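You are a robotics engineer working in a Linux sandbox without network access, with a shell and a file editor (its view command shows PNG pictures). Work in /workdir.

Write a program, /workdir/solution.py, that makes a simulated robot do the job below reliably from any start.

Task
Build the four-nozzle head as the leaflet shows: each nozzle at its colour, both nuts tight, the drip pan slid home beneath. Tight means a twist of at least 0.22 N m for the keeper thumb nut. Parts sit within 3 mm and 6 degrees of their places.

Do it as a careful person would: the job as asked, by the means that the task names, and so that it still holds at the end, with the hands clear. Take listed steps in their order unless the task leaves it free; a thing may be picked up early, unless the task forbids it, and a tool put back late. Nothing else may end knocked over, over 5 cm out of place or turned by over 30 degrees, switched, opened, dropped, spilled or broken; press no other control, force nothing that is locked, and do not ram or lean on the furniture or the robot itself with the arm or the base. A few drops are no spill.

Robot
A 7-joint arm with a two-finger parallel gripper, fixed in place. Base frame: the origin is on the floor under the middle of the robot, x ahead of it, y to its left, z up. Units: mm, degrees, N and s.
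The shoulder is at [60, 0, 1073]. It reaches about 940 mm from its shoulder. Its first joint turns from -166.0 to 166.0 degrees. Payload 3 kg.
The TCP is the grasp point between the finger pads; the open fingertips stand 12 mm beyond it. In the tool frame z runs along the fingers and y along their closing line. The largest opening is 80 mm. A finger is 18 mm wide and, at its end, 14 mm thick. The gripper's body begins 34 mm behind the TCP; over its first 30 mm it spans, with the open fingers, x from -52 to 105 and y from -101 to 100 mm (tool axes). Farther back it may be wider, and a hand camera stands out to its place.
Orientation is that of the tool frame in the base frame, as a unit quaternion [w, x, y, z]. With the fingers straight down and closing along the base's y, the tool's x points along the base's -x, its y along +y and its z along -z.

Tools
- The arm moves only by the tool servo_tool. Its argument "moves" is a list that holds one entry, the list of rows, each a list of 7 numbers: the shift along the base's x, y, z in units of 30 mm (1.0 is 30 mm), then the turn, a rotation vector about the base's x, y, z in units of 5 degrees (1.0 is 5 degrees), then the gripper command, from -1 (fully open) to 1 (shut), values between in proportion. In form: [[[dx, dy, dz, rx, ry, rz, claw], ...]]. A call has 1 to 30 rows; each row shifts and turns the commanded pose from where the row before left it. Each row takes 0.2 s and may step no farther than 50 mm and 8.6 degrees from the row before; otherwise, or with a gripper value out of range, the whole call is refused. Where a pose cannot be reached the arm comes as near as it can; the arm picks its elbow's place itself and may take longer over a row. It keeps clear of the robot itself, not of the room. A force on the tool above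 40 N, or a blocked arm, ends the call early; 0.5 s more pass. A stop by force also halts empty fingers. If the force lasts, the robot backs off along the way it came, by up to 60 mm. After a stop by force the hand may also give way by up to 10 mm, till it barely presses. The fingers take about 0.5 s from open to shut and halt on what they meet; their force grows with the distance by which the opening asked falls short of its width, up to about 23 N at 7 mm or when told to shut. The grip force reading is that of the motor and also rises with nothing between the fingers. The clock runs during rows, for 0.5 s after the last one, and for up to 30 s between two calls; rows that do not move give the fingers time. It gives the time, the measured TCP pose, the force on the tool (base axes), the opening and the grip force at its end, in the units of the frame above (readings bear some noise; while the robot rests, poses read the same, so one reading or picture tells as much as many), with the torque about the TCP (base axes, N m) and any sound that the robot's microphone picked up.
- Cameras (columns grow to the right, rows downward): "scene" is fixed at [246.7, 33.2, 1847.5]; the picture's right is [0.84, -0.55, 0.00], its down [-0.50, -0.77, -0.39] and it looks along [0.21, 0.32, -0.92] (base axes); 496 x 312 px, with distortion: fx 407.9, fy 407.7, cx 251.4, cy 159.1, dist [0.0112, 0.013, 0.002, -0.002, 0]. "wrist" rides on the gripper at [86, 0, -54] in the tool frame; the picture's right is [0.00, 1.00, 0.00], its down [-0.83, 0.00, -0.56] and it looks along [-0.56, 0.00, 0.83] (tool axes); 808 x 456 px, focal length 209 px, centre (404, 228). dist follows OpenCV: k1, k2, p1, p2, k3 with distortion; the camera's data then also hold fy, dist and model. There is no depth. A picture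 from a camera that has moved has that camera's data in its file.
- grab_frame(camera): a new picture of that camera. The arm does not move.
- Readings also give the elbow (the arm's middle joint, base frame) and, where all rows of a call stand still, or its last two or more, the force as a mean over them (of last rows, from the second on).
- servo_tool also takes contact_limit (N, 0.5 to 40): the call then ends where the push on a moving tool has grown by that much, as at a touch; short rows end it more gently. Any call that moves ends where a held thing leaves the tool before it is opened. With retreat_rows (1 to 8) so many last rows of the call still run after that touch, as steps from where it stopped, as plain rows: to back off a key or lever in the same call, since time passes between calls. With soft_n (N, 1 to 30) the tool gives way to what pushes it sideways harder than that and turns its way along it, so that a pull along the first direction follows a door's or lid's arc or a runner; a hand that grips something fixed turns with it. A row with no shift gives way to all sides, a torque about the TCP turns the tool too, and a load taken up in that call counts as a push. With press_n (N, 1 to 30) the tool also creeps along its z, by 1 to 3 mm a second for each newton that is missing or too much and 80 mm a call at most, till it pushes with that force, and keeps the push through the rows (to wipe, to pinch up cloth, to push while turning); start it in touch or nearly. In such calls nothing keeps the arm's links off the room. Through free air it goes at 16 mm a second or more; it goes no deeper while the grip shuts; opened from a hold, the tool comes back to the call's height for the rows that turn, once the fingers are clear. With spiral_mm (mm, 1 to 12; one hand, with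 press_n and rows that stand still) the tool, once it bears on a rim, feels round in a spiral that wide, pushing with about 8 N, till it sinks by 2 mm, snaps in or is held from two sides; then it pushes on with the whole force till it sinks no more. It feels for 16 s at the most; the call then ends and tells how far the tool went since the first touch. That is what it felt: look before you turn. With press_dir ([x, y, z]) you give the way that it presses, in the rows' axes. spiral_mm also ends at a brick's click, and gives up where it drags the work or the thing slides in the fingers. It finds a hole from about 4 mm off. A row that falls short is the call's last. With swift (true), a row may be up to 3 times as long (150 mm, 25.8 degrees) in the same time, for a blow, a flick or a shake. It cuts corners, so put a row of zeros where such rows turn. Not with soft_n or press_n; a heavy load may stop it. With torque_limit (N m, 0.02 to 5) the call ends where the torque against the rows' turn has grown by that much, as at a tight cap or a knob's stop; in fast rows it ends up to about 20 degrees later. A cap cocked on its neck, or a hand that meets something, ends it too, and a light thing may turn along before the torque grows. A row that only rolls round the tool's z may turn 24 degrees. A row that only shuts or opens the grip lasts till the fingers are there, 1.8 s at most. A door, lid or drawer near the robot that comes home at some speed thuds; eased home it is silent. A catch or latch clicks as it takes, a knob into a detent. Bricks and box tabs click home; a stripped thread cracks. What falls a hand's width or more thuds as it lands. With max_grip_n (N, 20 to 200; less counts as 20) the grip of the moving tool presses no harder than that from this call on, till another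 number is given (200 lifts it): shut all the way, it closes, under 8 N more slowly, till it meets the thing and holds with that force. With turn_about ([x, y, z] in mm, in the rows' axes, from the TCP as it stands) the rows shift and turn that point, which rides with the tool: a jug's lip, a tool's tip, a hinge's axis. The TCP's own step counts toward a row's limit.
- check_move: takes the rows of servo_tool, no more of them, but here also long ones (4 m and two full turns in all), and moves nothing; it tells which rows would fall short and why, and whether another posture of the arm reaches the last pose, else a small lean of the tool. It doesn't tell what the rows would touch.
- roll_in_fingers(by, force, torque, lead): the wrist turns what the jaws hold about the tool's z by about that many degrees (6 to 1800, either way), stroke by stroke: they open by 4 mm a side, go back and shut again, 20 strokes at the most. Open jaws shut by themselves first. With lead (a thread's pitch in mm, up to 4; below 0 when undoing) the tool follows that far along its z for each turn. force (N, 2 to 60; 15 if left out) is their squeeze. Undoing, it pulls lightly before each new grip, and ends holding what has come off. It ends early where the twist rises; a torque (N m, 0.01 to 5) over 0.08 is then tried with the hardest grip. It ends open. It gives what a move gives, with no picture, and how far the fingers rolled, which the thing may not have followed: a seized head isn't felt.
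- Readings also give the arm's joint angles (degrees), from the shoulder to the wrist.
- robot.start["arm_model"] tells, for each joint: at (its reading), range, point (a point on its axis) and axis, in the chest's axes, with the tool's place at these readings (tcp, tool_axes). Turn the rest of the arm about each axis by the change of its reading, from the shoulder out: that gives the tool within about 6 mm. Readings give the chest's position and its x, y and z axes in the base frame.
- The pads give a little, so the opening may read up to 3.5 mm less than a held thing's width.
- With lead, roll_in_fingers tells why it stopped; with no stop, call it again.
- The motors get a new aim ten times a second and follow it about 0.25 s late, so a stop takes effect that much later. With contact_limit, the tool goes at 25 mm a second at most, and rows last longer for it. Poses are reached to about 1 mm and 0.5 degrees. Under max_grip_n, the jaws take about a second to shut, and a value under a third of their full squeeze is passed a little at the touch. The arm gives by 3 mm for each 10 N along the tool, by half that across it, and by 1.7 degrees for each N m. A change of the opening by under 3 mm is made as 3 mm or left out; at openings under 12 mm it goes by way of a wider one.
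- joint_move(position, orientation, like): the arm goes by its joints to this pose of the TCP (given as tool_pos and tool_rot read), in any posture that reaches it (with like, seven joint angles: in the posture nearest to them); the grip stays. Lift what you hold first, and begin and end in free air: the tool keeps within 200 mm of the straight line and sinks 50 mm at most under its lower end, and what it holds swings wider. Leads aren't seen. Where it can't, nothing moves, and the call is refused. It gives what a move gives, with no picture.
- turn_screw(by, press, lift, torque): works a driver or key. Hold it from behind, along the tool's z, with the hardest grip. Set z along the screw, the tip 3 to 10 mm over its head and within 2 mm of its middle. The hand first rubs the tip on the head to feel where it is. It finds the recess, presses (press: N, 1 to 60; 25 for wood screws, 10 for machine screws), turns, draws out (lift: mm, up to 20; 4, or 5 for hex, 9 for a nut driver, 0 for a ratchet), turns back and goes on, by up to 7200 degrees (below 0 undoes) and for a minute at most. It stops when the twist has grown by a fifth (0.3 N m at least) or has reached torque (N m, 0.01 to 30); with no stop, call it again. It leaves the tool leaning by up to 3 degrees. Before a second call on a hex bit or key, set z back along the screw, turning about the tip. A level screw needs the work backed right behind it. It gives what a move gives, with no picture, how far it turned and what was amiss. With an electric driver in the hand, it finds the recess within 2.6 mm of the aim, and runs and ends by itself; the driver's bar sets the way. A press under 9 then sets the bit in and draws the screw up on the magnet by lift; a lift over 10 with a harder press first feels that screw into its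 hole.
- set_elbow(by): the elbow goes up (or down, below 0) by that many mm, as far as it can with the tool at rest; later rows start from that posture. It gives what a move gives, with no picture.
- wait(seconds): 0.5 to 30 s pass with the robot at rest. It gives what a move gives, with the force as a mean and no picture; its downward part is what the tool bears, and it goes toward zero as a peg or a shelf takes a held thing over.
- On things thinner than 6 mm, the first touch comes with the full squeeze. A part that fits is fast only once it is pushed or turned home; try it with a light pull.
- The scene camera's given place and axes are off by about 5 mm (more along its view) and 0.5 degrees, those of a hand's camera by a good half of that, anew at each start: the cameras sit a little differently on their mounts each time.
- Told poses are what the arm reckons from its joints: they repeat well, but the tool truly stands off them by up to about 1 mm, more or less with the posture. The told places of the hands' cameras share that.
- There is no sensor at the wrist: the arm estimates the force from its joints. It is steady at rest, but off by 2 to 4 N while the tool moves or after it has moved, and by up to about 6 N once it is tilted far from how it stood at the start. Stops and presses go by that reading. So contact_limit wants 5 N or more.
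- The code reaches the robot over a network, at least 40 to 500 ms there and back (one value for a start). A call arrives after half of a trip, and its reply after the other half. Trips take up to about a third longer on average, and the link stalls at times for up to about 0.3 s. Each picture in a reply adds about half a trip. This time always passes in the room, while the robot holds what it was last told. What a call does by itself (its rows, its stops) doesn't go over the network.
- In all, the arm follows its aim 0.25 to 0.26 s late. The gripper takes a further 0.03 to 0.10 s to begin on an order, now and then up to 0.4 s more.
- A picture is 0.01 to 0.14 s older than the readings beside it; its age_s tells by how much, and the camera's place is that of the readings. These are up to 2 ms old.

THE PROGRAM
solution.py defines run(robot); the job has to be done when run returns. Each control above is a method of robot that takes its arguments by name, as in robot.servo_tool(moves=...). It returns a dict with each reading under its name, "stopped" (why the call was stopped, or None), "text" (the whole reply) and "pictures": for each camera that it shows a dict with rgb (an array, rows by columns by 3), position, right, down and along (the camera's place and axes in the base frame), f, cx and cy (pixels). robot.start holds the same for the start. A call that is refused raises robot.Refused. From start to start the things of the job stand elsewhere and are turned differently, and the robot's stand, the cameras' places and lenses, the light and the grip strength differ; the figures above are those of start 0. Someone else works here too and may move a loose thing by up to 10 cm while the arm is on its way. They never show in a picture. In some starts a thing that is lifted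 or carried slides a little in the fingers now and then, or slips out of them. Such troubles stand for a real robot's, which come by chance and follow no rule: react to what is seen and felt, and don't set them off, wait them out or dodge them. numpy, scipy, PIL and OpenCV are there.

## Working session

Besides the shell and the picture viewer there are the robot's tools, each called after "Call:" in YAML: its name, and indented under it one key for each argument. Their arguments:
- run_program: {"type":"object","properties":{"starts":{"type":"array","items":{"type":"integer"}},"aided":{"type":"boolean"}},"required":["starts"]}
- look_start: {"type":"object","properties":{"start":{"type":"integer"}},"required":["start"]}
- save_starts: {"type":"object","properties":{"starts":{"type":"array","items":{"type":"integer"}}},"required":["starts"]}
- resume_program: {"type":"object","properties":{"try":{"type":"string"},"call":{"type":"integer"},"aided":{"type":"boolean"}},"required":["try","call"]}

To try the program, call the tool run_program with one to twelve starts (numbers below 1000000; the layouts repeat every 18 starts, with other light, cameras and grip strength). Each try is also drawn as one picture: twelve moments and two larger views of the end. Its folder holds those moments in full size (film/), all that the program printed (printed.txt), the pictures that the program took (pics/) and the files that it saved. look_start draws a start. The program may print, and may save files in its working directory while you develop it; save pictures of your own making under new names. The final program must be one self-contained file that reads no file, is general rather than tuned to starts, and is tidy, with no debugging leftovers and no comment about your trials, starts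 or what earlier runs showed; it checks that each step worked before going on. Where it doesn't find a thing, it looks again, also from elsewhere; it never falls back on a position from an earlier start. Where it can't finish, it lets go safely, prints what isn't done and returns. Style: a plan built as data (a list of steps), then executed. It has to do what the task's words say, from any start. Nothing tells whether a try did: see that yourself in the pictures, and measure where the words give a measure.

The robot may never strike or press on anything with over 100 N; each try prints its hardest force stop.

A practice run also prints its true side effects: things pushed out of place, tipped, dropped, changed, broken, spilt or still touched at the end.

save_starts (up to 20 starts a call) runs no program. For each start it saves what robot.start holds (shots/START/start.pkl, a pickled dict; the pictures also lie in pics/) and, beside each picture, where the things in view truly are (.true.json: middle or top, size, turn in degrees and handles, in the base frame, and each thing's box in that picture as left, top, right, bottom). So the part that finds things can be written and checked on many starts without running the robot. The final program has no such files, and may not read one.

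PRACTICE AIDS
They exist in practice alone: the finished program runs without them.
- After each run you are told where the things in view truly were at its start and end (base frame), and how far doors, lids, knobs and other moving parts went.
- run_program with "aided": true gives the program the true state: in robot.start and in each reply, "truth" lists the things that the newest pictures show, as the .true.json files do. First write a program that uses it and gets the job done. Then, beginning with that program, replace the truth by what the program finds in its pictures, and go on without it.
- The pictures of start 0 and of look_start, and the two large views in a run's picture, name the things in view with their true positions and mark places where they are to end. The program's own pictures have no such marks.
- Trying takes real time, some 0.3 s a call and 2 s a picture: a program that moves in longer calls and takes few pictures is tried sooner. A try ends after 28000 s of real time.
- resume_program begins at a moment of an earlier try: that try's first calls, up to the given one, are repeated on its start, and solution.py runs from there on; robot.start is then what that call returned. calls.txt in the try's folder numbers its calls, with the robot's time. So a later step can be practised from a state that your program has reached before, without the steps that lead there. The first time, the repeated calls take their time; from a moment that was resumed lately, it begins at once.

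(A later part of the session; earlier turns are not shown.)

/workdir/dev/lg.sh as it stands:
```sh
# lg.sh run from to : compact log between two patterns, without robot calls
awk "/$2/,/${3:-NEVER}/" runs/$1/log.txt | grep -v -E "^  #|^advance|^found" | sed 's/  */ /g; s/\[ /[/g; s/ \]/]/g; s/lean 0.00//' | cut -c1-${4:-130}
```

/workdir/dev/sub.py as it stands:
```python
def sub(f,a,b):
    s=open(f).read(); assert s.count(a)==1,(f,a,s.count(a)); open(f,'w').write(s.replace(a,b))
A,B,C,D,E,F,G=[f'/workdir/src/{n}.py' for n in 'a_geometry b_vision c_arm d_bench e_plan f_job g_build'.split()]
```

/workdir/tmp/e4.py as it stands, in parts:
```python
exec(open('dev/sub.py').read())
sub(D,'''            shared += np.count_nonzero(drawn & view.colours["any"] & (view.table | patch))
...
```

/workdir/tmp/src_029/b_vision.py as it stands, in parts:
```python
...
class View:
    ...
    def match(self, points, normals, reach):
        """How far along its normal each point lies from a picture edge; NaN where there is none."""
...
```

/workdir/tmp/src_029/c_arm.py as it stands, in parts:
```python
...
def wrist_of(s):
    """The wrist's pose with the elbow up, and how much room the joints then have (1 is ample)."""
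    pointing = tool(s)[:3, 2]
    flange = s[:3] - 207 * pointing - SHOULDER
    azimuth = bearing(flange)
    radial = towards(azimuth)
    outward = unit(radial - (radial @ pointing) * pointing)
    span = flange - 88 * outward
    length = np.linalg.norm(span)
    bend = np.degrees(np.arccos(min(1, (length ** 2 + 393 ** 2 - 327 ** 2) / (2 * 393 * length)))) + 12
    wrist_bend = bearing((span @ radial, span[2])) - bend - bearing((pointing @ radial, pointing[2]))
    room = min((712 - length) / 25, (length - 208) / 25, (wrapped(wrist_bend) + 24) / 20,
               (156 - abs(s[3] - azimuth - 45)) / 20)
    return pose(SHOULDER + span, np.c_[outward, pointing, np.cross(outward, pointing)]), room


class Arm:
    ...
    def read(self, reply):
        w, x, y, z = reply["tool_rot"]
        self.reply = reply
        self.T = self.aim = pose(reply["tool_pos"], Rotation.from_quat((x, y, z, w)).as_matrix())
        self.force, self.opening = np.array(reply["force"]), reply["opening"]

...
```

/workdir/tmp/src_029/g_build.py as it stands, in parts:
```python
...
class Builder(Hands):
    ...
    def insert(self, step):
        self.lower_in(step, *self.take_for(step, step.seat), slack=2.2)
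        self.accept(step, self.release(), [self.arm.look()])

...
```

Call:
run_program:
  starts: [1012,1013,1014,1015,1016,1017,1018,1019,1020,1021,1022,1023]

```text
start 1012: the program ran to its end; ended at 834 s after 320 calls; force stops 0; side effects: none; picture: runs/029_start1012/film.png
truly, at the start (base frame, mm): drip pan middle [340.0, -283.0, 751.0], turned -89.0 degrees; guide bush middle [359.0, 31.0, 752.0], turned 57.0 degrees; yellow trial nozzle middle [491.0, 391.0, 812.0], turned -84.0 degrees; guide bush middle [348.0, -80.0, 752.0], turned -102.0 degrees; red trial nozzle middle [480.0, 490.0, 812.0], turned -84.0 degrees; guide bush middle [610.0, -243.0, 752.0], turned 55.0 degrees; green trial nozzle middle [496.0, 341.0, 812.0], turned -84.0 degrees; guide bush middle [571.0, -181.0, 752.0], turned -160.0 degrees; blue trial nozzle middle [486.0, 441.0, 812.0], turned -84.0 degrees; keeper bar middle [365.0, 337.0, 745.0], turned 78.0 degrees; orange spacer middle [375.0, -132.0, 748.0], turned 87.0 degrees; orange spacer middle [627.0, 94.0, 748.0], turned 77.0 degrees; keeper thumb nut middle [538.0, -300.0, 752.0], turned -67.0 degrees; keeper thumb nut middle [569.0, -434.0, 752.0], turned -168.0 degrees
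truly, at the end (base frame, mm): drip pan middle [493.0, 51.0, 761.0], turned -90.0 degrees; guide bush middle [510.0, 140.0, 848.0], turned 34.0 degrees; yellow trial nozzle middle [510.0, 139.0, 852.0], turned -113.0 degrees; guide bush middle [510.0, 80.0, 848.0], turned -87.0 degrees; red trial nozzle middle [510.0, 80.0, 852.0], turned -134.0 degrees; guide bush middle [509.0, -39.0, 848.0], turned 78.0 degrees; green trial nozzle middle [510.0, 21.0, 852.0], turned -122.0 degrees; guide bush middle [510.0, 21.0, 848.0], turned -142.0 degrees; blue trial nozzle middle [509.0, -39.0, 852.0], turned -131.0 degrees; keeper bar middle [510.0, 50.0, 870.0], turned 90.0 degrees; keeper thumb nut middle [510.0, 195.0, 887.0], turned -57.0 degrees; keeper thumb nut middle [510.0, -95.0, 887.0], turned -148.0 degrees; leaflet middle [810.0, -62.0, 873.0], turned -102.0 degrees
Trouble: something on the bench has been moved
Trouble: the arm was stopped: out of reach

start 1013: the program ran to its end; ended at 811 s after 291 calls; force stops 0; side effects: none; picture: runs/029_start1013/film.png
truly, at the start (base frame, mm): drip pan middle [586.0, 124.0, 751.0], turned 44.0 degrees; guide bush middle [655.0, 418.0, 752.0], turned -173.0 degrees; yellow trial nozzle middle [252.0, 666.0, 812.0], turned -51.0 degrees; guide bush middle [726.0, 84.0, 752.0], turned -64.0 degrees; red trial nozzle middle [189.0, 744.0, 812.0], turned -51.0 degrees; guide bush middle [769.0, 337.0, 752.0], turned -37.0 degrees; green trial nozzle middle [283.0, 627.0, 812.0], turned -51.0 degrees; guide bush middle [581.0, -41.0, 752.0], turned -44.0 degrees; blue trial nozzle middle [221.0, 705.0, 812.0], turned -51.0 degrees; keeper bar middle [157.0, 445.0, 745.0], turned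 125.0 degrees; orange spacer middle [432.0, 515.0, 748.0], turned 74.0 degrees; orange spacer middle [582.0, 329.0, 748.0], turned 31.0 degrees; keeper thumb nut middle [814.0, 109.0, 752.0], turned 124.0 degrees; keeper thumb nut middle [628.0, 39.0, 752.0], turned -131.0 degrees; nozzle caddy middle [236.0, 685.0, 780.0], turned -51.0 degrees
truly, at the end (base frame, mm): drip pan middle [384.0, 384.0, 761.0], turned -45.0 degrees; guide bush middle [332.0, 459.0, 848.0], turned 150.0 degrees; yellow trial nozzle middle [332.0, 460.0, 852.0], turned -64.0 degrees; guide bush middle [417.0, 376.0, 848.0], turned -27.0 degrees; red trial nozzle middle [374.0, 418.0, 852.0], turned -87.0 degrees; guide bush middle [375.0, 418.0, 848.0], turned -17.0 degrees; green trial nozzle middle [417.0, 376.0, 852.0], turned -76.0 degrees; guide bush middle [459.0, 333.0, 848.0], turned 17.0 degrees; blue trial nozzle middle [459.0, 333.0, 852.0], turned -86.0 degrees; keeper bar middle [396.0, 395.0, 870.0], turned 135.0 degrees; keeper thumb nut middle [498.0, 294.0, 887.0], turned 138.0 degrees; keeper thumb nut middle [293.0, 499.0, 887.0], turned 144.0 degrees

start 1014: the program ran to its end; ended at 981 s after 445 calls; force stops 0; side effects: none; picture: runs/029_start1014/film.png
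truly, at the start (base frame, mm): drip pan middle [682.0, 88.0, 751.0], turned 140.0 degrees; guide bush middle [441.0, 283.0, 752.0], turned 9.0 degrees; yellow trial nozzle middle [221.0, 657.0, 812.0], turned -68.0 degrees; guide bush middle [822.0, 151.0, 752.0], turned 109.0 degrees; red trial nozzle middle [184.0, 750.0, 812.0], turned -68.0 degrees; guide bush middle [661.0, 409.0, 752.0], turned 150.0 degrees; green trial nozzle middle [240.0, 611.0, 812.0], turned -68.0 degrees; guide bush middle [731.0, 256.0, 752.0], turned -174.0 degrees; blue trial nozzle middle [202.0, 704.0, 812.0], turned -68.0 degrees; keeper bar middle [194.0, 484.0, 745.0], turned -56.0 degrees; orange spacer middle [423.0, 624.0, 748.0], turned -66.0 degrees; orange spacer middle [510.0, 218.0, 748.0], turned 70.0 degrees; keeper thumb nut middle [840.0, 351.0, 752.0], turned 178.0 degrees; keeper thumb nut middle [889.0, 255.0, 752.0], turned -125.0 degrees
truly, at the end (base frame, mm): drip pan middle [454.0, 455.0, 761.0], turned -45.0 degrees; guide bush middle [402.0, 530.0, 848.0], turned 14.0 degrees; yellow trial nozzle middle [403.0, 530.0, 852.0], turned -88.0 degrees; guide bush middle [530.0, 403.0, 848.0], turned 143.0 degrees; red trial nozzle middle [445.0, 487.0, 852.0], turned -107.0 degrees; guide bush middle [445.0, 488.0, 848.0], turned 130.0 degrees; green trial nozzle middle [488.0, 446.0, 852.0], turned -96.0 degrees; guide bush middle [488.0, 445.0, 848.0], turned -150.0 degrees; blue trial nozzle middle [529.0, 403.0, 852.0], turned -103.0 degrees; keeper bar middle [467.0, 467.0, 870.0], turned -45.0 degrees; orange spacer middle [364.0, 569.0, 858.0], turned 84.0 degrees; orange spacer middle [570.0, 364.0, 858.0], turned 29.0 degrees; keeper thumb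 nut middle [364.0, 569.0, 887.0], turned 57.0 degrees; keeper thumb nut middle [569.0, 364.0, 887.0], turned 105.0 degrees
Trouble: the part slipped out of the fingers
Trouble: the keeper bar can't be made out in the fingers
Trouble: the part slipped out of the fingers

start 1015: the program ran to its end; ended at 809 s after 330 calls; force stops 0; side effects: none; picture: runs/029_start1015/film.png
truly, at the start (base frame, mm): drip pan middle [504.0, -310.0, 751.0], turned -81.0 degrees; guide bush middle [795.0, -368.0, 752.0], turned 149.0 degrees; yellow trial nozzle middle [541.0, 304.0, 812.0], turned -111.0 degrees; guide bush middle [480.0, 98.0, 752.0], turned -18.0 degrees; red trial nozzle middle [576.0, 397.0, 812.0], turned -111.0 degrees; guide bush middle [678.0, -248.0, 752.0], turned 157.0 degrees; green trial nozzle middle [523.0, 257.0, 812.0], turned -111.0 degrees; guide bush middle [779.0, -52.0, 752.0], turned 80.0 degrees; blue trial nozzle middle [558.0, 351.0, 812.0], turned -111.0 degrees; keeper bar middle [749.0, 541.0, 745.0], turned 177.0 degrees; orange spacer middle [525.0, -34.0, 748.0], turned 46.0 degrees; orange spacer middle [531.0, 61.0, 748.0], turned -126.0 degrees; keeper thumb nut middle [807.0, -281.0, 752.0], turned 6.0 degrees; keeper thumb nut middle [696.0, -387.0, 752.0], turned 16.0 degrees
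truly, at the end (base frame, mm): drip pan middle [643.0, 51.0, 761.0], turned -90.0 degrees; guide bush middle [660.0, -40.0, 848.0], turned 175.0 degrees; yellow trial nozzle middle [661.0, 140.0, 852.0], turned -128.0 degrees; guide bush middle [660.0, 140.0, 848.0], turned -32.0 degrees; red trial nozzle middle [660.0, 79.0, 852.0], turned -149.0 degrees; guide bush middle [660.0, 20.0, 848.0], turned -179.0 degrees; green trial nozzle middle [661.0, 20.0, 852.0], turned -139.0 degrees; guide bush middle [660.0, 80.0, 848.0], turned -67.0 degrees; blue trial nozzle middle [659.0, -39.0, 852.0], turned -148.0 degrees; keeper bar middle [661.0, 51.0, 870.0], turned -90.0 degrees; orange spacer middle [660.0, 195.0, 858.0], turned 110.0 degrees; orange spacer middle [660.0, -95.0, 858.0], turned 166.0 degrees; keeper thumb nut middle [660.0, -95.0, 887.0], turned -132.0 degrees; keeper thumb nut middle [660.0, 195.0, 887.0], turned 23.0 degrees

start 1016: the program ran to its end; ended at 874 s after 346 calls; force stops 0; side effects: none; picture: runs/029_start1016/film.png
truly, at the start (base frame, mm): drip pan middle [530.0, -50.0, 751.0], turned -93.0 degrees; guide bush middle [803.0, -54.0, 752.0], turned 7.0 degrees; yellow trial nozzle middle [614.0, 325.0, 812.0], turned -126.0 degrees; guide bush middle [650.0, -152.0, 752.0], turned 109.0 degrees; red trial nozzle middle [672.0, 406.0, 812.0], turned -126.0 degrees; guide bush middle [826.0, 31.0, 752.0], turned 124.0 degrees; green trial nozzle middle [584.0, 284.0, 812.0], turned -126.0 degrees; guide bush middle [580.0, -338.0, 752.0], turned 114.0 degrees; blue trial nozzle middle [643.0, 365.0, 812.0], turned -126.0 degrees; keeper bar middle [483.0, 313.0, 745.0], turned -86.0 degrees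; orange spacer middle [576.0, -230.0, 748.0], turned -76.0 degrees; orange spacer middle [813.0, 194.0, 748.0], turned 154.0 degrees; keeper thumb nut middle [759.0, -152.0, 752.0], turned -62.0 degrees; keeper thumb nut middle [820.0, -301.0, 752.0], turned -138.0 degrees
truly, at the end (base frame, mm): drip pan middle [693.0, 99.0, 761.0], turned -90.0 degrees; yellow trial nozzle middle [711.0, 189.0, 852.0], turned -143.0 degrees; guide bush middle [710.0, 69.0, 848.0], turned 94.0 degrees; red trial nozzle middle [711.0, 129.0, 852.0], turned -144.0 degrees; guide bush middle [710.0, 189.0, 848.0], turned -31.0 degrees; green trial nozzle middle [711.0, 69.0, 852.0], turned -154.0 degrees; guide bush middle [710.0, 10.0, 848.0], turned 145.0 degrees; blue trial nozzle middle [709.0, 10.0, 852.0], turned -160.0 degrees; keeper bar middle [711.0, 101.0, 870.0], turned -90.0 degrees; orange spacer middle [710.0, -45.0, 858.0], turned -111.0 degrees; orange spacer middle [710.0, 244.0, 858.0], turned 137.0 degrees; keeper thumb nut middle [710.0, 245.0, 887.0], turned -178.0 degrees; keeper thumb nut middle [710.0, -45.0, 887.0], turned -143.0 degrees
Trouble: something on the bench has been moved

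start 1017: the program ran to its end; ended at 728 s after 311 calls; force stops 0; side effects: none; picture: runs/029_start1017/film.png
truly, at the start (base frame, mm): drip pan middle [516.0, -244.0, 751.0], turned -94.0 degrees; guide bush middle [818.0, 26.0, 752.0], turned 107.0 degrees; yellow trial nozzle middle [797.0, 328.0, 812.0], turned -91.0 degrees; guide bush middle [498.0, -4.0, 752.0], turned 37.0 degrees; red trial nozzle middle [799.0, 428.0, 812.0], turned -91.0 degrees; guide bush middle [690.0, -220.0, 752.0], turned 64.0 degrees; green trial nozzle middle [797.0, 278.0, 812.0], turned -91.0 degrees; guide bush middle [703.0, -394.0, 752.0], turned -93.0 degrees; blue trial nozzle middle [798.0, 378.0, 812.0], turned -91.0 degrees; keeper bar middle [582.0, 220.0, 745.0], turned -123.0 degrees; orange spacer middle [625.0, -221.0, 748.0], turned -143.0 degrees; orange spacer middle [599.0, -495.0, 748.0], turned 34.0 degrees; keeper thumb nut middle [798.0, -209.0, 752.0], turned 168.0 degrees; keeper thumb nut middle [730.0, -332.0, 752.0], turned -65.0 degrees
truly, at the end (base frame, mm): drip pan middle [693.0, 1.0, 761.0], turned -90.0 degrees; guide bush middle [709.0, 31.0, 848.0], turned -46.0 degrees; yellow trial nozzle middle [711.0, 89.0, 852.0], turned -132.0 degrees; guide bush middle [711.0, 89.0, 848.0], turned 45.0 degrees; red trial nozzle middle [709.0, 30.0, 852.0], turned -112.0 degrees; guide bush middle [710.0, -30.0, 848.0], turned 36.0 degrees; green trial nozzle middle [710.0, -29.0, 852.0], turned -127.0 degrees; guide bush middle [709.0, -89.0, 848.0], turned -77.0 degrees; blue trial nozzle middle [709.0, -89.0, 852.0], turned -118.0 degrees; keeper bar middle [711.0, -1.0, 870.0], turned 90.0 degrees;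 orange spacer middle [710.0, 145.0, 858.0], turned -77.0 degrees; orange spacer middle [710.0, -145.0, 858.0], turned 16.0 degrees; keeper thumb nut middle [710.0, 145.0, 887.0], turned 148.0 degrees; keeper thumb nut middle [710.0, -145.0, 887.0], turned -65.0 degrees
Trouble: the part slipped out of the fingers

start 1018: the program ran to its end; ended at 763 s after 294 calls; force stops 0; side effects: none; picture: runs/029_start1018/film.png
truly, at the start (base frame, mm): drip pan middle [489.0, 220.0, 751.0], turned 132.0 degrees; guide bush middle [300.0, 408.0, 752.0], turned 35.0 degrees; yellow trial nozzle middle [212.0, 770.0, 812.0], turned -47.0 degrees; guide bush middle [583.0, 431.0, 752.0], turned 87.0 degrees; red trial nozzle middle [143.0, 843.0, 812.0], turned -47.0 degrees; guide bush middle [835.0, 290.0, 752.0], turned -90.0 degrees; green trial nozzle middle [246.0, 733.0, 812.0], turned -47.0 degrees; guide bush middle [550.0, 324.0, 752.0], turned 102.0 degrees; blue trial nozzle middle [177.0, 806.0, 812.0], turned -47.0 degrees; keeper bar middle [51.0, 635.0, 745.0], turned 127.0 degrees; orange spacer middle [363.0, 396.0, 748.0], turned -171.0 degrees; orange spacer middle [676.0, 333.0, 748.0], turned -150.0 degrees; keeper thumb nut middle [700.0, 419.0, 752.0], turned -13.0 degrees; keeper thumb nut middle [607.0, 244.0, 752.0], turned 135.0 degrees
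truly, at the end (base frame, mm): drip pan middle [384.0, 525.0, 761.0], turned -45.0 degrees; guide bush middle [333.0, 601.0, 848.0], turned 21.0 degrees; yellow trial nozzle middle [333.0, 601.0, 852.0], turned -67.0 degrees; guide bush middle [375.0, 559.0, 848.0], turned 107.0 degrees; red trial nozzle middle [374.0, 559.0, 852.0], turned -71.0 degrees; guide bush middle [459.0, 474.0, 848.0], turned -65.0 degrees; green trial nozzle middle [417.0, 516.0, 852.0], turned -77.0 degrees; guide bush middle [417.0, 516.0, 848.0], turned 84.0 degrees; blue trial nozzle middle [459.0, 474.0, 852.0], turned -84.0 degrees; keeper bar middle [397.0, 538.0, 870.0], turned 135.0 degrees; orange spacer middle [293.0, 639.0, 858.0], turned -119.0 degrees; orange spacer middle [498.0, 435.0, 858.0], turned 167.0 degrees; keeper thumb nut middle [293.0, 640.0, 887.0], turned -25.0 degrees; keeper thumb nut middle [499.0, 435.0, 887.0], turned 136.0 degrees

start 1019: the program ran to its end; ended at 805 s after 290 calls; force stops 0; side effects: none; picture: runs/029_start1019/film.png
truly, at the start (base frame, mm): drip pan middle [369.0, -289.0, 751.0], turned -96.0 degrees; guide bush middle [594.0, 162.0, 752.0], turned -81.0 degrees; yellow trial nozzle middle [485.0, 386.0, 812.0], turned -72.0 degrees; guide bush middle [634.0, -122.0, 752.0], turned 47.0 degrees; red trial nozzle middle [454.0, 481.0, 812.0], turned -72.0 degrees; guide bush middle [654.0, -14.0, 752.0], turned 88.0 degrees; green trial nozzle middle [500.0, 338.0, 812.0], turned -72.0 degrees; guide bush middle [567.0, -405.0, 752.0], turned -136.0 degrees; blue trial nozzle middle [469.0, 433.0, 812.0], turned -72.0 degrees; keeper bar middle [340.0, 280.0, 745.0], turned -101.0 degrees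; orange spacer middle [539.0, -288.0, 748.0], turned -34.0 degrees; orange spacer middle [341.0, 5.0, 748.0], turned -167.0 degrees; keeper thumb nut middle [483.0, -292.0, 752.0], turned 175.0 degrees; keeper thumb nut middle [697.0, -320.0, 752.0], turned 17.0 degrees; leaflet middle [836.0, 105.0, 873.0], turned -100.0 degrees
truly, at the end (base frame, mm): drip pan middle [493.0, 100.0, 761.0], turned -90.0 degrees; guide bush middle [510.0, 189.0, 848.0], turned 104.0 degrees; yellow trial nozzle middle [510.0, 189.0, 852.0], turned -114.0 degrees; guide bush middle [510.0, 70.0, 848.0], turned 58.0 degrees; red trial nozzle middle [510.0, 130.0, 852.0], turned -108.0 degrees; guide bush middle [511.0, 130.0, 848.0], turned 105.0 degrees; green trial nozzle middle [511.0, 70.0, 852.0], turned -125.0 degrees; guide bush middle [511.0, 11.0, 848.0], turned -99.0 degrees; blue trial nozzle middle [511.0, 10.0, 852.0], turned -118.0 degrees; keeper bar middle [509.0, 100.0, 870.0], turned -90.0 degrees; keeper thumb nut middle [510.0, 245.0, 887.0], turned -144.0 degrees; keeper thumb nut middle [510.0, -45.0, 887.0], turned 24.0 degrees

start 1020: the program ran to its end; ended at 714 s after 312 calls; force stops 0; side effects: none; picture: runs/029_start1020/film.png
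truly, at the start (base frame, mm): drip pan middle [554.0, 25.0, 751.0], turned 131.0 degrees; guide bush middle [682.0, 217.0, 752.0], turned 122.0 degrees; yellow trial nozzle middle [221.0, 609.0, 812.0], turned -58.0 degrees; guide bush middle [406.0, 193.0, 752.0], turned -107.0 degrees; red trial nozzle middle [168.0, 694.0, 812.0], turned -58.0 degrees; guide bush middle [604.0, 303.0, 752.0], turned -132.0 degrees; green trial nozzle middle [247.0, 567.0, 812.0], turned -58.0 degrees; guide bush middle [533.0, 233.0, 752.0], turned 80.0 degrees; blue trial nozzle middle [194.0, 652.0, 812.0], turned -58.0 degrees; keeper bar middle [105.0, 457.0, 745.0], turned 115.0 degrees; orange spacer middle [447.0, 512.0, 748.0], turned 43.0 degrees; orange spacer middle [261.0, 269.0, 748.0], turned -27.0 degrees; keeper thumb nut middle [569.0, 159.0, 752.0], turned -139.0 degrees; keeper thumb nut middle [722.0, 30.0, 752.0], turned 7.0 degrees
truly, at the end (base frame, mm): drip pan middle [384.0, 384.0, 761.0], turned -45.0 degrees; guide bush middle [460.0, 333.0, 848.0], turned 148.0 degrees; yellow trial nozzle middle [333.0, 460.0, 852.0], turned -74.0 degrees; guide bush middle [332.0, 460.0, 848.0], turned -91.0 degrees; red trial nozzle middle [374.0, 417.0, 852.0], turned -94.0 degrees; guide bush middle [417.0, 375.0, 848.0], turned -134.0 degrees; green trial nozzle middle [417.0, 375.0, 852.0], turned -85.0 degrees; guide bush middle [375.0, 417.0, 848.0], turned 38.0 degrees; blue trial nozzle middle [459.0, 333.0, 852.0], turned -92.0 degrees; keeper bar middle [395.0, 396.0, 870.0], turned 135.0 degrees; orange spacer middle [294.0, 498.0, 858.0], turned 81.0 degrees; keeper thumb nut middle [293.0, 499.0, 887.0], turned -137.0 degrees; keeper thumb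 nut middle [498.0, 294.0, 887.0], turned 30.0 degrees; leaflet middle [634.0, 517.0, 873.0], turned -46.0 degrees

start 1021: the program ran to its end; ended at 759 s after 318 calls; force stops 0; side effects: none; picture: runs/029_start1021/film.png
truly, at the start (base frame, mm): drip pan middle [477.0, 129.0, 751.0], turned -45.0 degrees; guide bush middle [627.0, 139.0, 752.0], turned -179.0 degrees; yellow trial nozzle middle [206.0, 750.0, 812.0], turned -49.0 degrees; guide bush middle [555.0, 321.0, 752.0], turned -166.0 degrees; red trial nozzle middle [140.0, 825.0, 812.0], turned -49.0 degrees; guide bush middle [357.0, 312.0, 752.0], turned -43.0 degrees; green trial nozzle middle [239.0, 713.0, 812.0], turned -49.0 degrees; guide bush middle [659.0, 480.0, 752.0], turned 153.0 degrees; blue trial nozzle middle [173.0, 788.0, 812.0], turned -49.0 degrees; keeper bar middle [51.0, 628.0, 745.0], turned 126.0 degrees; orange spacer middle [435.0, 575.0, 748.0], turned -143.0 degrees; orange spacer middle [534.0, 516.0, 748.0], turned 137.0 degrees; keeper thumb nut middle [701.0, 407.0, 752.0], turned -142.0 degrees; keeper thumb nut middle [768.0, 282.0, 752.0], turned 95.0 degrees
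truly, at the end (base frame, mm): drip pan middle [384.0, 455.0, 761.0], turned -45.0 degrees; guide bush middle [459.0, 404.0, 848.0], turned -149.0 degrees; yellow trial nozzle middle [332.0, 530.0, 852.0], turned -67.0 degrees; guide bush middle [375.0, 488.0, 848.0], turned 146.0 degrees; red trial nozzle middle [375.0, 488.0, 852.0], turned -73.0 degrees; guide bush middle [332.0, 530.0, 848.0], turned -45.0 degrees; green trial nozzle middle [417.0, 445.0, 852.0], turned -79.0 degrees; guide bush middle [417.0, 445.0, 848.0], turned -112.0 degrees; blue trial nozzle middle [459.0, 404.0, 852.0], turned -86.0 degrees; keeper bar middle [395.0, 466.0, 870.0], turned 135.0 degrees; orange spacer middle [293.0, 570.0, 858.0], turned 25.0 degrees; keeper thumb nut middle [293.0, 569.0, 887.0], turned -150.0 degrees; keeper thumb nut middle [498.0, 364.0, 887.0], turned 91.0 degrees
Trouble: the drip pan catches on its way in

start 1022: the program ran to its end; ended at 796 s after 330 calls; force stops 0; side effects: none; picture: runs/029_start1022/film.png
truly, at the start (base frame, mm): drip pan middle [578.0, 44.0, 751.0], turned -70.0 degrees; guide bush middle [333.0, 218.0, 752.0], turned 63.0 degrees; yellow trial nozzle middle [236.0, 645.0, 812.0], turned -14.0 degrees; guide bush middle [678.0, 368.0, 752.0], turned 22.0 degrees; red trial nozzle middle [139.0, 670.0, 812.0], turned -14.0 degrees; guide bush middle [426.0, 141.0, 752.0], turned -176.0 degrees; green trial nozzle middle [284.0, 633.0, 812.0], turned -14.0 degrees; guide bush middle [718.0, 151.0, 752.0], turned 80.0 degrees; blue trial nozzle middle [187.0, 658.0, 812.0], turned -14.0 degrees; keeper bar middle [154.0, 436.0, 745.0], turned -44.0 degrees; orange spacer middle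 [640.0, 221.0, 748.0], turned 151.0 degrees; orange spacer middle [598.0, 361.0, 748.0], turned -75.0 degrees; keeper thumb nut middle [766.0, 354.0, 752.0], turned -130.0 degrees; keeper thumb nut middle [823.0, 104.0, 752.0], turned 12.0 degrees
truly, at the end (base frame, mm): drip pan middle [384.0, 384.0, 761.0], turned -45.0 degrees; guide bush middle [374.0, 417.0, 848.0], turned 83.0 degrees; yellow trial nozzle middle [333.0, 460.0, 852.0], turned -65.0 degrees; guide bush middle [417.0, 376.0, 848.0], turned 31.0 degrees; red trial nozzle middle [374.0, 418.0, 852.0], turned -52.0 degrees; guide bush middle [332.0, 460.0, 848.0], turned -152.0 degrees; green trial nozzle middle [417.0, 375.0, 852.0], turned -37.0 degrees; guide bush middle [459.0, 333.0, 848.0], turned 111.0 degrees; blue trial nozzle middle [459.0, 333.0, 852.0], turned -78.0 degrees; keeper bar middle [395.0, 397.0, 870.0], turned -45.0 degrees; keeper thumb nut middle [293.0, 499.0, 887.0], turned -134.0 degrees; keeper thumb nut middle [498.0, 294.0, 887.0], turned 27.0 degrees
Trouble: something on the bench has been moved
Trouble: the thumb nut has slid too far in the fingers

start 1023: the program ran to its end; ended at 722 s after 309 calls; force stops 0; side effects: none; picture: runs/029_start1023/film.png
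truly, at the start (base frame, mm): drip pan middle [102.0, -361.0, 751.0], turned -131.0 degrees; guide bush middle [355.0, -198.0, 752.0], turned 144.0 degrees; yellow trial nozzle middle [687.0, -100.0, 812.0], turned -158.0 degrees; guide bush middle [284.0, -480.0, 752.0], turned 70.0 degrees; red trial nozzle middle [780.0, -62.0, 812.0], turned -158.0 degrees; guide bush middle [459.0, -540.0, 752.0], turned -112.0 degrees; green trial nozzle middle [641.0, -119.0, 812.0], turned -158.0 degrees; guide bush middle [334.0, -687.0, 752.0], turned 129.0 degrees; blue trial nozzle middle [734.0, -81.0, 812.0], turned -158.0 degrees; keeper bar middle [576.0, 45.0, 745.0], turned 33.0 degrees; orange spacer middle [92.0, -614.0, 748.0], turned 26.0 degrees; keeper thumb nut middle [381.0, -642.0, 752.0], turned 179.0 degrees; keeper thumb nut middle [278.0, -571.0, 752.0], turned 134.0 degrees
truly, at the end (base frame, mm): drip pan middle [420.0, -277.0, 761.0], turned -135.0 degrees; guide bush middle [410.0, -311.0, 848.0], turned 134.0 degrees; yellow trial nozzle middle [496.0, -226.0, 852.0], turned -180.0 degrees; guide bush middle [496.0, -226.0, 848.0], turned 105.0 degrees; red trial nozzle middle [452.0, -268.0, 852.0], turned 177.0 degrees; guide bush middle [453.0, -268.0, 848.0], turned -104.0 degrees; green trial nozzle middle [410.0, -310.0, 852.0], turned 168.0 degrees; guide bush middle [368.0, -353.0, 848.0], turned 150.0 degrees; blue trial nozzle middle [368.0, -352.0, 852.0], turned 164.0 degrees; keeper bar middle [432.0, -289.0, 870.0], turned 45.0 degrees; keeper thumb nut middle [329.0, -392.0, 887.0], turned 173.0 degrees; keeper thumb nut middle [534.0, -187.0, 887.0], turned 137.0 degrees
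```

View /workdir/runs/029_start1014/film.png

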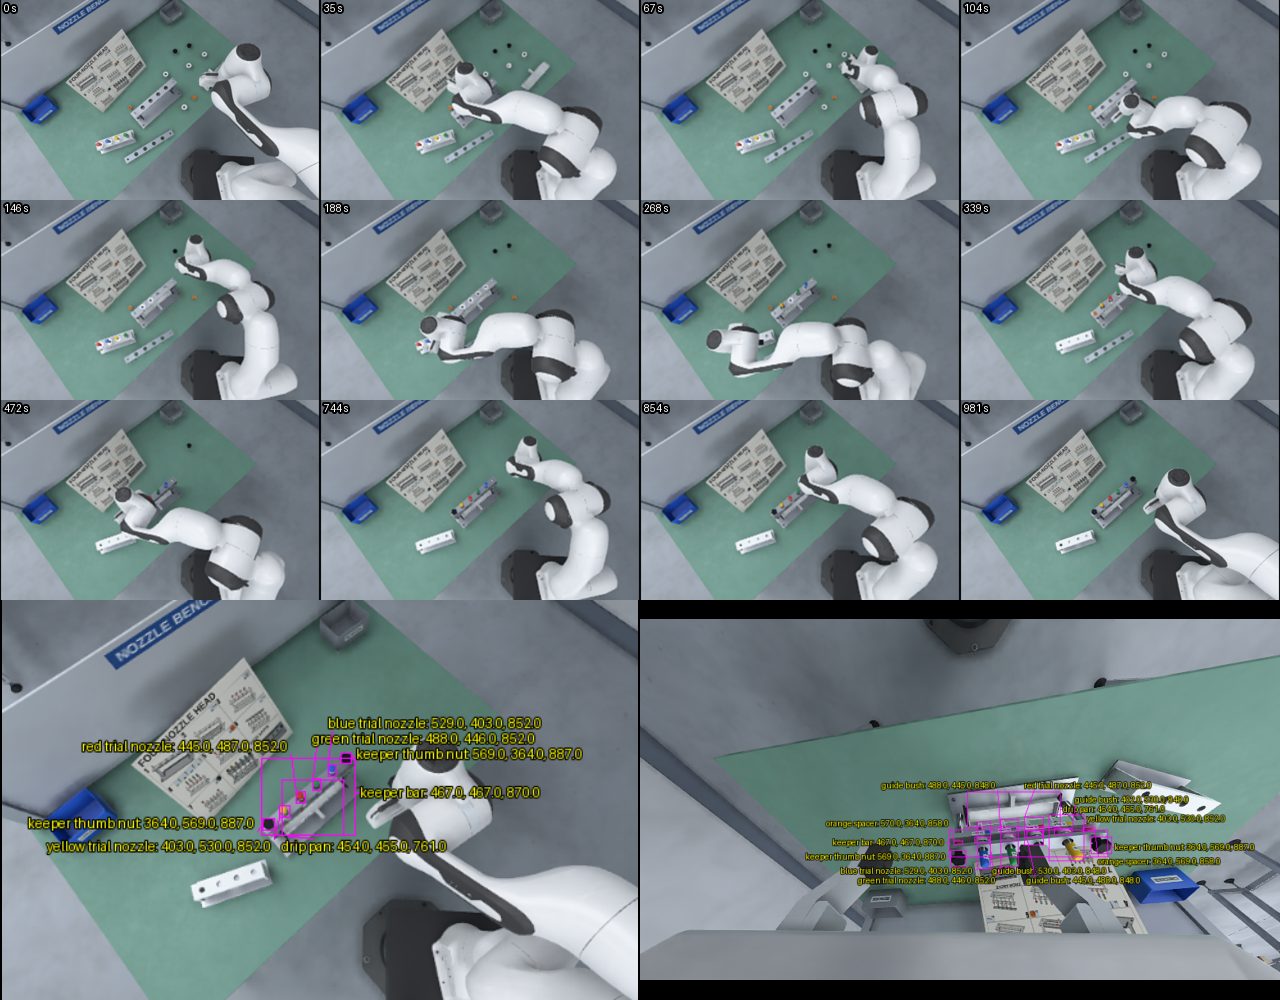

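```bash
cd /workdir; for s in runs/029_*; do echo $s $(grep -c "torque asked for" $s/log.txt) $(grep -c "^seated" $s/log.txt); done | tr '\n' ';'; echo; grep -B7 -A3 "TROUBLE the arm was stopped" runs/029_start1012/log.txt | sed 's/  */ /g' | cut -c1-260; echo ------; grep -B16 -A30 "TROUBLE the drip" runs/029_start1021/log.txt | grep -v "^advance" | sed 's/  */ /g' | cut -c1-190
```

```text
runs/029_start1012 2 14;runs/029_start1013 2 14;runs/029_start1014 2 14;runs/029_start1015 2 14;runs/029_start1016 2 14;runs/029_start1017 2 14;runs/029_start1018 2 14;runs/029_start1019 2 14;runs/029_start1020 2 14;runs/029_start1021 2 14;runs/029_start1022 2 14;runs/029_start1023 2 14;
 #77 3r t 144.00 [348.3, -78.5, 775.6] F [-0.3, 0.5, -1.0] o 49.90 0.20 j [-158 165 -67 6 50]
 #78 1r t 145.00 [348.4, -78.8, 767.2] F [0.8, -1.0, -0.5] o 49.90 0.10 j [-162 163 -73 5 55]
 #79 picture wrist
refit guide bush [348.19 -79.31 740.46] yaw -0.42 lean 0.00 0.82 141 by [-0.16 -0.04 0.55]
 #80 1r t 146.80 [348.3, -78.8, 767.3] F [0.9, -1.1, -0.6] o 33.20 26.90 j [-162 163 -73 5 55]
gripped 33.20 [-0.06 -0.37 26.96] [ 0.17 0.15 -0.12]
 #81 2r t 148.10 [348.3, -78.6, 794.2] F [0.2, 2.3, -0.1] o 33.20 26.60 j [-142 169 -50 7 36] out of reach, approached as far as the arm can: row 2 (row 2: the arm would meet the robot's body; short by 9.0 mm and 0.0 degrees)
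TROUBLE the arm was stopped: out of reach
 #82 1r t 149.10 [348.5, -78.6, 794.1] F [0.2, 2.2, -0.1] o 33.20 27.40 j [-142 168 -50 7 36]
 #83 3r t 151.20 [348.5, -78.1, 819.5] F [0.4, 0.8, -0.2] o 33.20 26.70 j [-114 173 25 10 -16]
 #84 6r t 154.20 [381.0, -225.2, 809.4] F [0.2, -1.3, 0.4] o 33.20 27.00 j [-62 152 60 28 -42]
------
gripped 11.50 [-38.87 0.17 22.96] [ 0.39 0.01 -0.85]
 #28 2r t 55.80 [459.5, 111.9, 792.7] F [-0.2, -0.1, -1.9] o 11.70 31.00 j [ -7 152 50 6 -71]
 #29 9r t 58.30 [326.4, 398.3, 795.2] F [-0.1, 0.2, -1.7] o 11.70 31.30 j [-16 144 28 8 -9]
 #30 picture wrist
hold [-39.12 0.17 22.59] [-38.87 0. 22.96] 0.42 0.59 0.59 133 slide 0.87
near [ 0.82 -0.65 0.36] 0.82 72
 #31 2r t 59.70 [326.8, 396.1, 785.7] F [-1.1, 0.3, -0.3] o 11.70 30.50 j [-14 144 30 6 -10]
 #32 3r {'contact_limit': 12} t 60.90 [327.5, 396.1, 769.8] F [-0.4, 0.8, 3.5] o 11.70 31.10 j [-12 143 31 3 -12]
 #33 1r t 61.70 [327.3, 396.9, 769.7] F [-0.1, -2.0, 6.9] o 11.70 30.40 j [-11 143 31 3 -12]
short 3.11 [0.76 0.59 3.11]
 #34 3r {'press_n': 8, 'spiral_mm': 3, 'press_dir': [0, 0, -1]} t 78.50 [328.4, 398.3, 766.5] F [-2.2, 2.6, 5.0] o 11.70 31.10 j [ -9 141 29 6 -12] the tool went since the first touch: [1.1,
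spiral -0.09 [ 1.86 1.99 -0.09]
 #35 1r t 79.30 [328.7, 398.6, 766.6] F [-1.4, 1.7, 4.4] o 11.70 31.20 j [-10 141 28 7 -11]
 #36 5r {'contact_limit': 15} t 80.50 [331.1, 400.7, 766.7] F [-0.6, 1.5, 1.8] o 11.70 31.20 j [-11 140 28 8 -10] stopped in row 3: the force on the tool changed by as much as was asked; the
 #37 1r t 81.30 [329.2, 398.6, 766.4] F [0.2, 2.3, 3.8] o 11.70 31.40 j [-10 141 28 6 -11]
TROUBLE the drip pan catches on its way in
 #38 1r t 82.10 [329.2, 398.5, 766.4] F [-0.8, 2.8, 4.0] o 11.70 31.00 j [-10 141 28 6 -11]
 #39 3r t 83.30 [329.0, 398.0, 788.3] F [-0.9, 0.4, -3.8] o 11.70 31.40 j [-15 143 25 10 -8]
 #40 3r t 84.50 [329.7, 397.7, 814.2] F [-2.3, 1.0, -4.2] o 11.70 30.90 j [-20 144 21 13 -5]
 #41 18r t 89.70 [670.5, -12.3, 795.7] F [0.7, -2.1, -1.1] o 11.70 30.90 j [-32 116 45 26 -30]
 #42 picture wrist
hold [-42.04 0.06 21.67] [-39.12 0. 22.59] -2.77 0.65 0.65 123 slide 2.83
 #43 2r t 90.90 [667.5, -11.9, 777.1] F [1.3, 0.0, -0.5] o 11.70 30.90 j [-32 114 46 29 -30]
 #44 3r {'contact_limit': 12} t 92.20 [667.5, -11.4, 758.7] F [0.1, -0.8, 0.3] o 11.70 31.20 j [-30 113 47 28 -31]
 #45 1r t 93.00 [667.6, -11.3, 757.0] F [0.0, -0.7, 2.0] o 11.70 30.60 j [-30 113 47 28 -31]
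 #46 1r t 93.70 [667.7, -11.3, 756.9] F [-1.0, -0.4, 5.9] o 11.70 31.60 j [-30 113 47 28 -31]
 #47 1r t 94.50 [667.6, -11.4, 757.0] F [0.2, -0.8, 1.7] o 11.70 30.60 j [-30 113 47 28 -31]
 #48 1r t 95.50 [667.5, -11.4, 756.9] F [-0.1, -0.6, 1.1] o 21.80 0.00 j [-30 113 47 28 -31]
 #49 3r t 96.70 [667.1, -11.3, 799.2] F [-0.2, 0.2, -1.8] o 21.80 0.10 j [-34 116 43 30 -28]
carry drip pan True 19.37 [669.19 -11.41 757.14 -1.14 8. ] 44.97
 #50 4r t 98.30 [668.3, -11.8, 798.7] F [0.0, 0.3, -0.8] o 41.80 0.10 j [-33 116 44 28 -30]
 #51 picture wrist
refit drip pan [710.75 -12.45 739.92] yaw -91.49 lean 0.00 0.77 154 by [-0.87 -0.19 -0.08]
 #52 3r t 99.90 [668.2, -11.5, 764.9] F [-0.9, -0.7, -1.5] o 27.70 0.00 j [-29 114 47 25 -31]
 #53 1r t 100.70 [667.9, -11.6, 757.1] F [-1.0, -0.9, -2.0] o 27.70 0.10 j [-28 114 48 24 -32]
 #54 picture wrist
refit drip pan [711.12 -12.22 740.41] yaw -91.24 lean 0.00 0.55 287 by [0.37 0.23 0.5 ]
 #55 1r t 101.80 [667.8, -11.6, 757.0] F [-0.8, -0.8, -1.6] o 11.70 30.70 j [-28 114 48 24 -32]
gripped 11.70 [-40.38 0.79 23.2 ] [-0.08 0.2 -0.72]
 #56 2r t 102.80 [667.4, -11.6, 793.0] F [-0.5, 0.0, -4.7] o 11.70 30.90 j [-33 116 45 28 -30]
 #57 18r t 107.20 [324.5, 397.3, 795.6] F [-0.3, -0.1, -1.5] o 11.70 31.00 j [-16 144 27 8 -8]
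 #58 picture wrist
hold [-40.52 0.19 22.81] [-40.38 0. 23.2 ] -0.09 0.65 0.65 131 slide 0.44
near [ 0.75 -0.69 0.24] 0.87 69
```

```bash
cd /workdir && awk '/#5[0-9] /,/#99 /' runs/029_start1012/log.txt | grep -E "^  #[0-9]+ ([0-9]+r|joint)|STEP|^carry|TROUB" | sed 's/  */ /g; s/F \[[^]]*\]//; s/{[^}]*}//' | cut -c1-110; echo; for f in runs/02[39]_*/log.txt; do grep -o "j \[.*\]" $f | tr -d 'j[]' | awk -v f=$f '{a=$1<0?-$1:$1; if(a>m)m=a} END{printf "%s:%d ", substr(f,15,4), m}'; done
```

```text
 #50 3r t 97.30 [357.8, 32.6, 834.8]  o 74.40 0.00 j [-60 172 -35 16 24]
 #51 16r t 101.60 [437.5, 70.0, 930.0]  o 80.00 0.00 j [-42 157 -6 38 81]
 #53 14r t 105.80 [421.0, 31.5, 930.3]  o 80.00 0.10 j [-56 155 -28 51 6]
 #55 14r t 109.90 [459.3, 15.0, 930.2]  o 80.00 0.00 j [-70 153 -51 48 -70]
carry guide bush True 25.65 [384.44 124.38 767.85 20.98 0. ] 0.06
 #57 18r t 117.30 [384.9, 125.3, 810.3]  o 63.90 0.00 j [-44 163 28 12 -20]
 #59 3r t 119.30 [385.2, 126.0, 775.6]  o 49.90 0.00 j [-24 159 50 8 -37]
 #60 1r t 120.30 [384.9, 126.1, 768.1]  o 49.90 0.10 j [-20 158 53 8 -40]
 #61 1r t 121.40 [384.7, 125.2, 768.1]  o 49.90 0.10 j [-20 158 53 8 -40]
 #63 1r t 123.70 [384.6, 125.2, 768.0]  o 32.90 27.60 j [-20 158 53 8 -40]
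 #64 2r t 124.90 [384.0, 124.2, 803.8]  o 32.90 27.20 j [-39 163 32 11 -23]
 #65 8r t 127.80 [509.5, 141.1, 890.1]  o 32.90 27.20 j [-57 143 16 32 6]
 #67 2r t 129.60 [509.4, 140.9, 881.1]  o 32.90 27.00 j [-55 143 19 32 4]
 #68 2r  t 131.00 [509.7, 140.8, 865.3]  o 32.90 27.10 j [-51 142 24 30 0]
 #69 1r t 132.00 [509.5, 141.2, 863.9]  o 32.90 27.00 j [-51 142 24 30 0]
 #70 1r t 133.10 [509.6, 141.2, 863.9]  o 32.90 26.50 j [-51 142 24 30 0]
 #71 1r t 134.10 [509.5, 141.1, 863.9]  o 32.90 27.00 j [-51 142 24 30 0]
 #72 1r t 135.30 [509.5, 141.1, 863.9]  o 44.00 0.00 j [-51 142 24 30 0]
 #73 3r t 136.80 [509.7, 141.3, 905.8]  o 44.00 0.00 j [-59 143 9 34 11]
STEP seat guide bush 2
carry guide bush True 23.37 [347.72 -78.93 767.47 -15.34 0. ] 0.06
 #75 12r t 141.80 [348.4, -78.4, 809.7]  o 63.90 0.10 j [-105 172 -28 8 19]
 #77 3r t 144.00 [348.3, -78.5, 775.6]  o 49.90 0.20 j [-158 165 -67 6 50]
 #78 1r t 145.00 [348.4, -78.8, 767.2]  o 49.90 0.10 j [-162 163 -73 5 55]
 #80 1r t 146.80 [348.3, -78.8, 767.3]  o 33.20 26.90 j [-162 163 -73 5 55]
 #81 2r t 148.10 [348.3, -78.6, 794.2]  o 33.20 26.60 j [-142 169 -50 7 36] out of reach, approached as far as
TROUBLE the arm was stopped: out of reach
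 #82 1r t 149.10 [348.5, -78.6, 794.1]  o 33.20 27.40 j [-142 168 -50 7 36]
 #83 3r t 151.20 [348.5, -78.1, 819.5]  o 33.20 26.70 j [-114 173 25 10 -16]
 #84 6r t 154.20 [381.0, -225.2, 809.4]  o 33.20 27.00 j [-62 152 60 28 -42]
 #86 2r t 156.00 [380.9, -224.2, 786.8]  o 33.20 26.70 j [-54 150 66 26 -47]
 #87 3r  t 157.60 [380.6, -223.8, 768.5]  o 33.20 26.60 j [-49 148 71 26 -50]
 #88 1r t 158.60 [380.8, -223.5, 766.1]  o 33.20 27.30 j [-49 148 72 26 -51]
 #89 1r t 159.70 [380.7, -223.6, 766.1]  o 33.20 26.70 j [-49 148 72 26 -51]
 #90 1r t 160.90 [380.7, -223.6, 766.1]  o 44.00 0.00 j [-49 148 72 26 -51]
 #91 3r t 162.30 [380.9, -223.3, 807.7]  o 44.00 0.10 j [-61 152 60 27 -42]
carry guide bush True 25.80 [ 381.33 -224.02 767.5 -34.88 0. ] 0.06
 #92 4r t 164.50 [381.5, -223.9, 809.6]  o 64.20 0.00 j [-62 152 59 27 -42]
 #94 3r t 166.50 [380.3, -224.0, 775.0]  o 50.20 0.00 j [-51 149 69 25 -49]
 #95 1r t 167.60 [380.2, -224.2, 766.8]  o 50.20 0.10 j [-48 148 71 25 -51]
 #96 1r t 168.60 [381.5, -223.3, 767.8]  o 50.20 0.10 j [-49 148 71 25 -50]
 #98 1r t 170.40 [381.5, -223.3, 767.7]  o 33.20 26.90 j [-49 148 71 25 -50]
 #99 2r t 171.60 [381.2, -223.4, 803.6]  o 33.20 26.90 j [-59 152 61 26 -43]

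1000:64 1001:46 1002:35 1003:52 1004:52 1005:146 1006:51 1007:66 1008:47 1009:38 1010:63 1011:30 1012:162 1013:41 1014:39 1015:30 1016:26 1017:36 1018:30 1019:133 1020:77 1021:43 1022:65 1023:68 
```

```bash
cd /workdir && sh dev/lg.sh 029_start1014 "STEP lay the" "STEP screw thumb nut 2" 150 | head -40; echo; sh dev/lg.sh 029_start1022 "STEP screw thumb nut 1" "NEVER" 150 | grep -B7 -A3 "slid too"
```

```text
STEP lay the keeper bar over the nozzles
 checkpoint 253 cpu 39.29
carry keeper bar True 15.17 [194.32 483.94 754.62 123.87 0.] 135.01
refit keeper bar [193.55 484.37 738.95] yaw 123.69  0.88 204 by [-0.77 0.43 -0.17]
refit keeper bar [193.8 484.16 739.3] yaw 123.73  0.78 342 by [0.26 -0.21 0.35]
gripped 35.60 [-0.21 -0.73 16.23] [-0.33 0.26 -0.33]
hold [-0.56 -0.07 16.] [-0.21 0. 16.23] 0.00 0.57 0.57 127 slide 0.29
near [-0.41 -0.25 0.11] 1.00 53
short 4.84 [0.04 -0.07 4.84]
spiral 4.04 [1.24 0.33 4.04]
spiral 4.24 [0.34 -0.47 4.24]
hold [0.19 -0.05 25.61] [-0.56 0. 16.] -0.31 0.09 0.19 158 slide 10.49
TROUBLE the keeper bar can't be made out in the fingers
hold [0.23 -0.03 19.76] [-0.56 0. 16.] 9.17 0.20 0.60 186 slide 29.86
carry keeper bar True 14.95 [710.38 215.68 754.77 78.68 0.] 135.01
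refit keeper bar [710.67 216. 739.41] yaw 78.69  0.87 204 by [0.3 0.31 0.14]
refit keeper bar [710.67 215.98 739.47] yaw 78.65  0.75 340 by [-0.01 -0.02 0.05]
gripped 35.60 [-0.11 0.29 15.31] [-0.4 0.22 -0.08]
hold [-0.16 0.28 15.39] [-0.11 0. 15.31] -0.11 0.60 0.60 125 slide 0.40
near [-0.33 -0.31 0.1] 0.98 54
short 0.76 [0.44 0.41 0.76]
seated keeper bar [-0.16 -0.33 1.67] 0.73 134
STEP screw thumb nut 1 tight
 checkpoint 303 cpu 44.73
carry thumb nut True -inf None None
carry thumb nut True -inf None None
carry thumb nut False 15.12 [838.24 351.24 763.95 24.29 22.] 18.37
refit thumb nut [840.07 350.76 739.96] yaw 14.26  0.63 65 by [1.83 -0.48 0.01]
refit thumb nut [840.1 351.11 739.94] yaw 14.53  0.54 133 by [0.03 0.34 -0.02]
gripped 32.50 [8.53 0.8 22.85] [-0.13 0.41 -0.32]
hold [8.17 -0.03 21.73] [8.53 0. 22.85] -1.05 0.64 0.64 61 slide 1.46
carry thumb nut True 25.10 [709.06 215.61 764. 18.38 0.] 45.01
refit thumb nut [709.12 215.37 739.93] yaw 6.73  0.63 57 by [0.05 -0.25 -0.07]
refit thumb nut [709.63 215.39 738.85] yaw 6.10  0.71 121 by [0.51 0.03 -1.08]
gripped 32.50 [-0.52 0.14 24.73] [-0.45 0.19 -0.48]
hold [-1.54 0.12 24.56] [-0.52 0. 24.73] -0.23 0.68 0.68 59 slide 0.81
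near [0.54 -0.09 0.36] 0.92 131
short 0.47 [-0.28 0.35 0.47]
seated thumb nut [-0.05 0.84 0.2] 0.91 55
STEP screw thumb nut 2 tight

refit thumb nut [765.45 354.08 739.41] yaw -4.63  0.76 129 by [0.4 -0.04 -0.45]
gripped 33.00 [-0.93 -0.1 25.49] [0.28 0.06 -0.2]
hold [-1.08 0.09 29.83] [-0.93 0. 25.49] -0.64 0.16 0.70 64 slide 4.52
near [0.17 0.37 0.54] 0.88 133
hold [-1.1 0.13 29.8] [-1.08 0. 29.83] -0.06 0.69 0.69 65 slide 0.10
near [0.03 0.31 0.52] 0.92 134
short -0.79 [0.41 -0.28 -0.79]
TROUBLE the thumb nut has slid too far in the fingers
hold [-1.15 0.13 30.36] [-1.12 0. 29.83] -0.54 0.67 0.67 66 slide 0.69
carry thumb nut True 25.04 [154.13 525.18 764. 79.84 0.] 44.96
refit thumb nut [153.67 525.1 739.94] yaw 51.17  0.88 60 by [-0.46 -0.08 -0.06]
```

```bash
cd /workdir && cat > tmp/e5.py <<'EOF'
exec(open('dev/sub.py').read())
sub(C,'(length - 208) / 25','(length - 208) / 60')
sub(G,'slack=2.2)','slack=6.5)')
EOF
python tmp/e5.py; cat > dev/slips.sh <<'EOF'
# slips.sh pattern: natural slips and where the part was found
cd /workdir; for f in runs/$1/log.txt; do awk -v f=$(dirname $f | sed 's/.*runs.//') '/^STEP/{st=$0; sub(/^STEP /,"",st)} /^gripped/{k=0} /^  #[0-9]+ [0-9]+r/{k++; if(/left the tool/){match($0,/row [0-9]+/); printf "\n%s %s | call %d %s of %s z=", f, substr(st,1,24), k, substr($0,RSTART,RLENGTH), $2; match($0,/\[[^]]*\]/); split(substr($0,RSTART+1,RLENGTH-2),p,", "); printf "%d", p[3]-740; w=1}} /^(fallen|found|carry)/&&w{printf " -> %s", $1; for(i=1;i<=NF;i++) if($i=="lean") printf " lean %s", $(i+1); w=0}' $f; done; echo
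EOF
sh dev/slips.sh '02[239]_*'; for s in 023_start1005 029_start1019; do grep -E "j \[ *-?1[0-9][0-9] " runs/$s/log.txt | head -2 | cut -c1-120; done
```

```text
022_start0 lay the keeper bar over  | call 1 row 2 of 2r z=50 -> found lean 0.00
022_start10 seat guide bush 4 | call 2 row 5 of 16r z=203 -> fallen lean 68.00
023_start1003 screw thumb nut 2 tight | call 2 row 6 of 11r z=179 -> fallen lean 0.00
023_start1004 put the blue nozzle in a | call 1 row 5 of 5r z=201 -> carry
023_start1004 put spacer 2 on its stud | call 2 row 6 of 9r z=170 -> fallen lean 0.00
023_start1004 lay the keeper bar over  | call 2 row 4 of 11r z=185 -> found lean 0.00
023_start1004 screw thumb nut 1 tight | call 1 row 2 of 2r z=59 -> fallen lean 0.00
023_start1006 slide the drip pan home | call 2 row 5 of 10r z=52 -> found lean 0.00
023_start1006 put spacer 1 on its stud | call 2 row 19 of 30r z=210 -> fallen lean 90.00
023_start1008 screw thumb nut 1 tight | call 2 row 5 of 17r z=219 -> fallen lean 180.00
029_start1014 put the red nozzle in at | call 1 row 4 of 5r z=189 -> carry
029_start1014 screw thumb nut 2 tight | call 1 row 2 of 2r z=59 -> fallen lean 91.56
029_start1017 put the red nozzle in at | call 1 row 4 of 5r z=191 -> carry
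  #202 11r  t 257.60 [228.4, -390.1, 795.3] F [0.2, 0.0, 1.7] o 51.70 0.10 j [-130  146  -56   26   25]
  #204 3r  t 259.00 [229.9, -390.7, 760.9] F [0.8, -1.8, 2.0] o 37.70 0.10 j [-138  143  -65   24   31]
  #45 30r  t 94.60 [595.3, 161.0, 809.7] F [-1.2, -2.6, 2.1] o 63.80 0.00 j [-130  121  -52   42 -131]
  #47 3r  t 96.50 [594.0, 160.3, 775.5] F [-0.3, -0.8, 2.2] o 49.90 0.00 j [-131  119  -59   41 -128]
```

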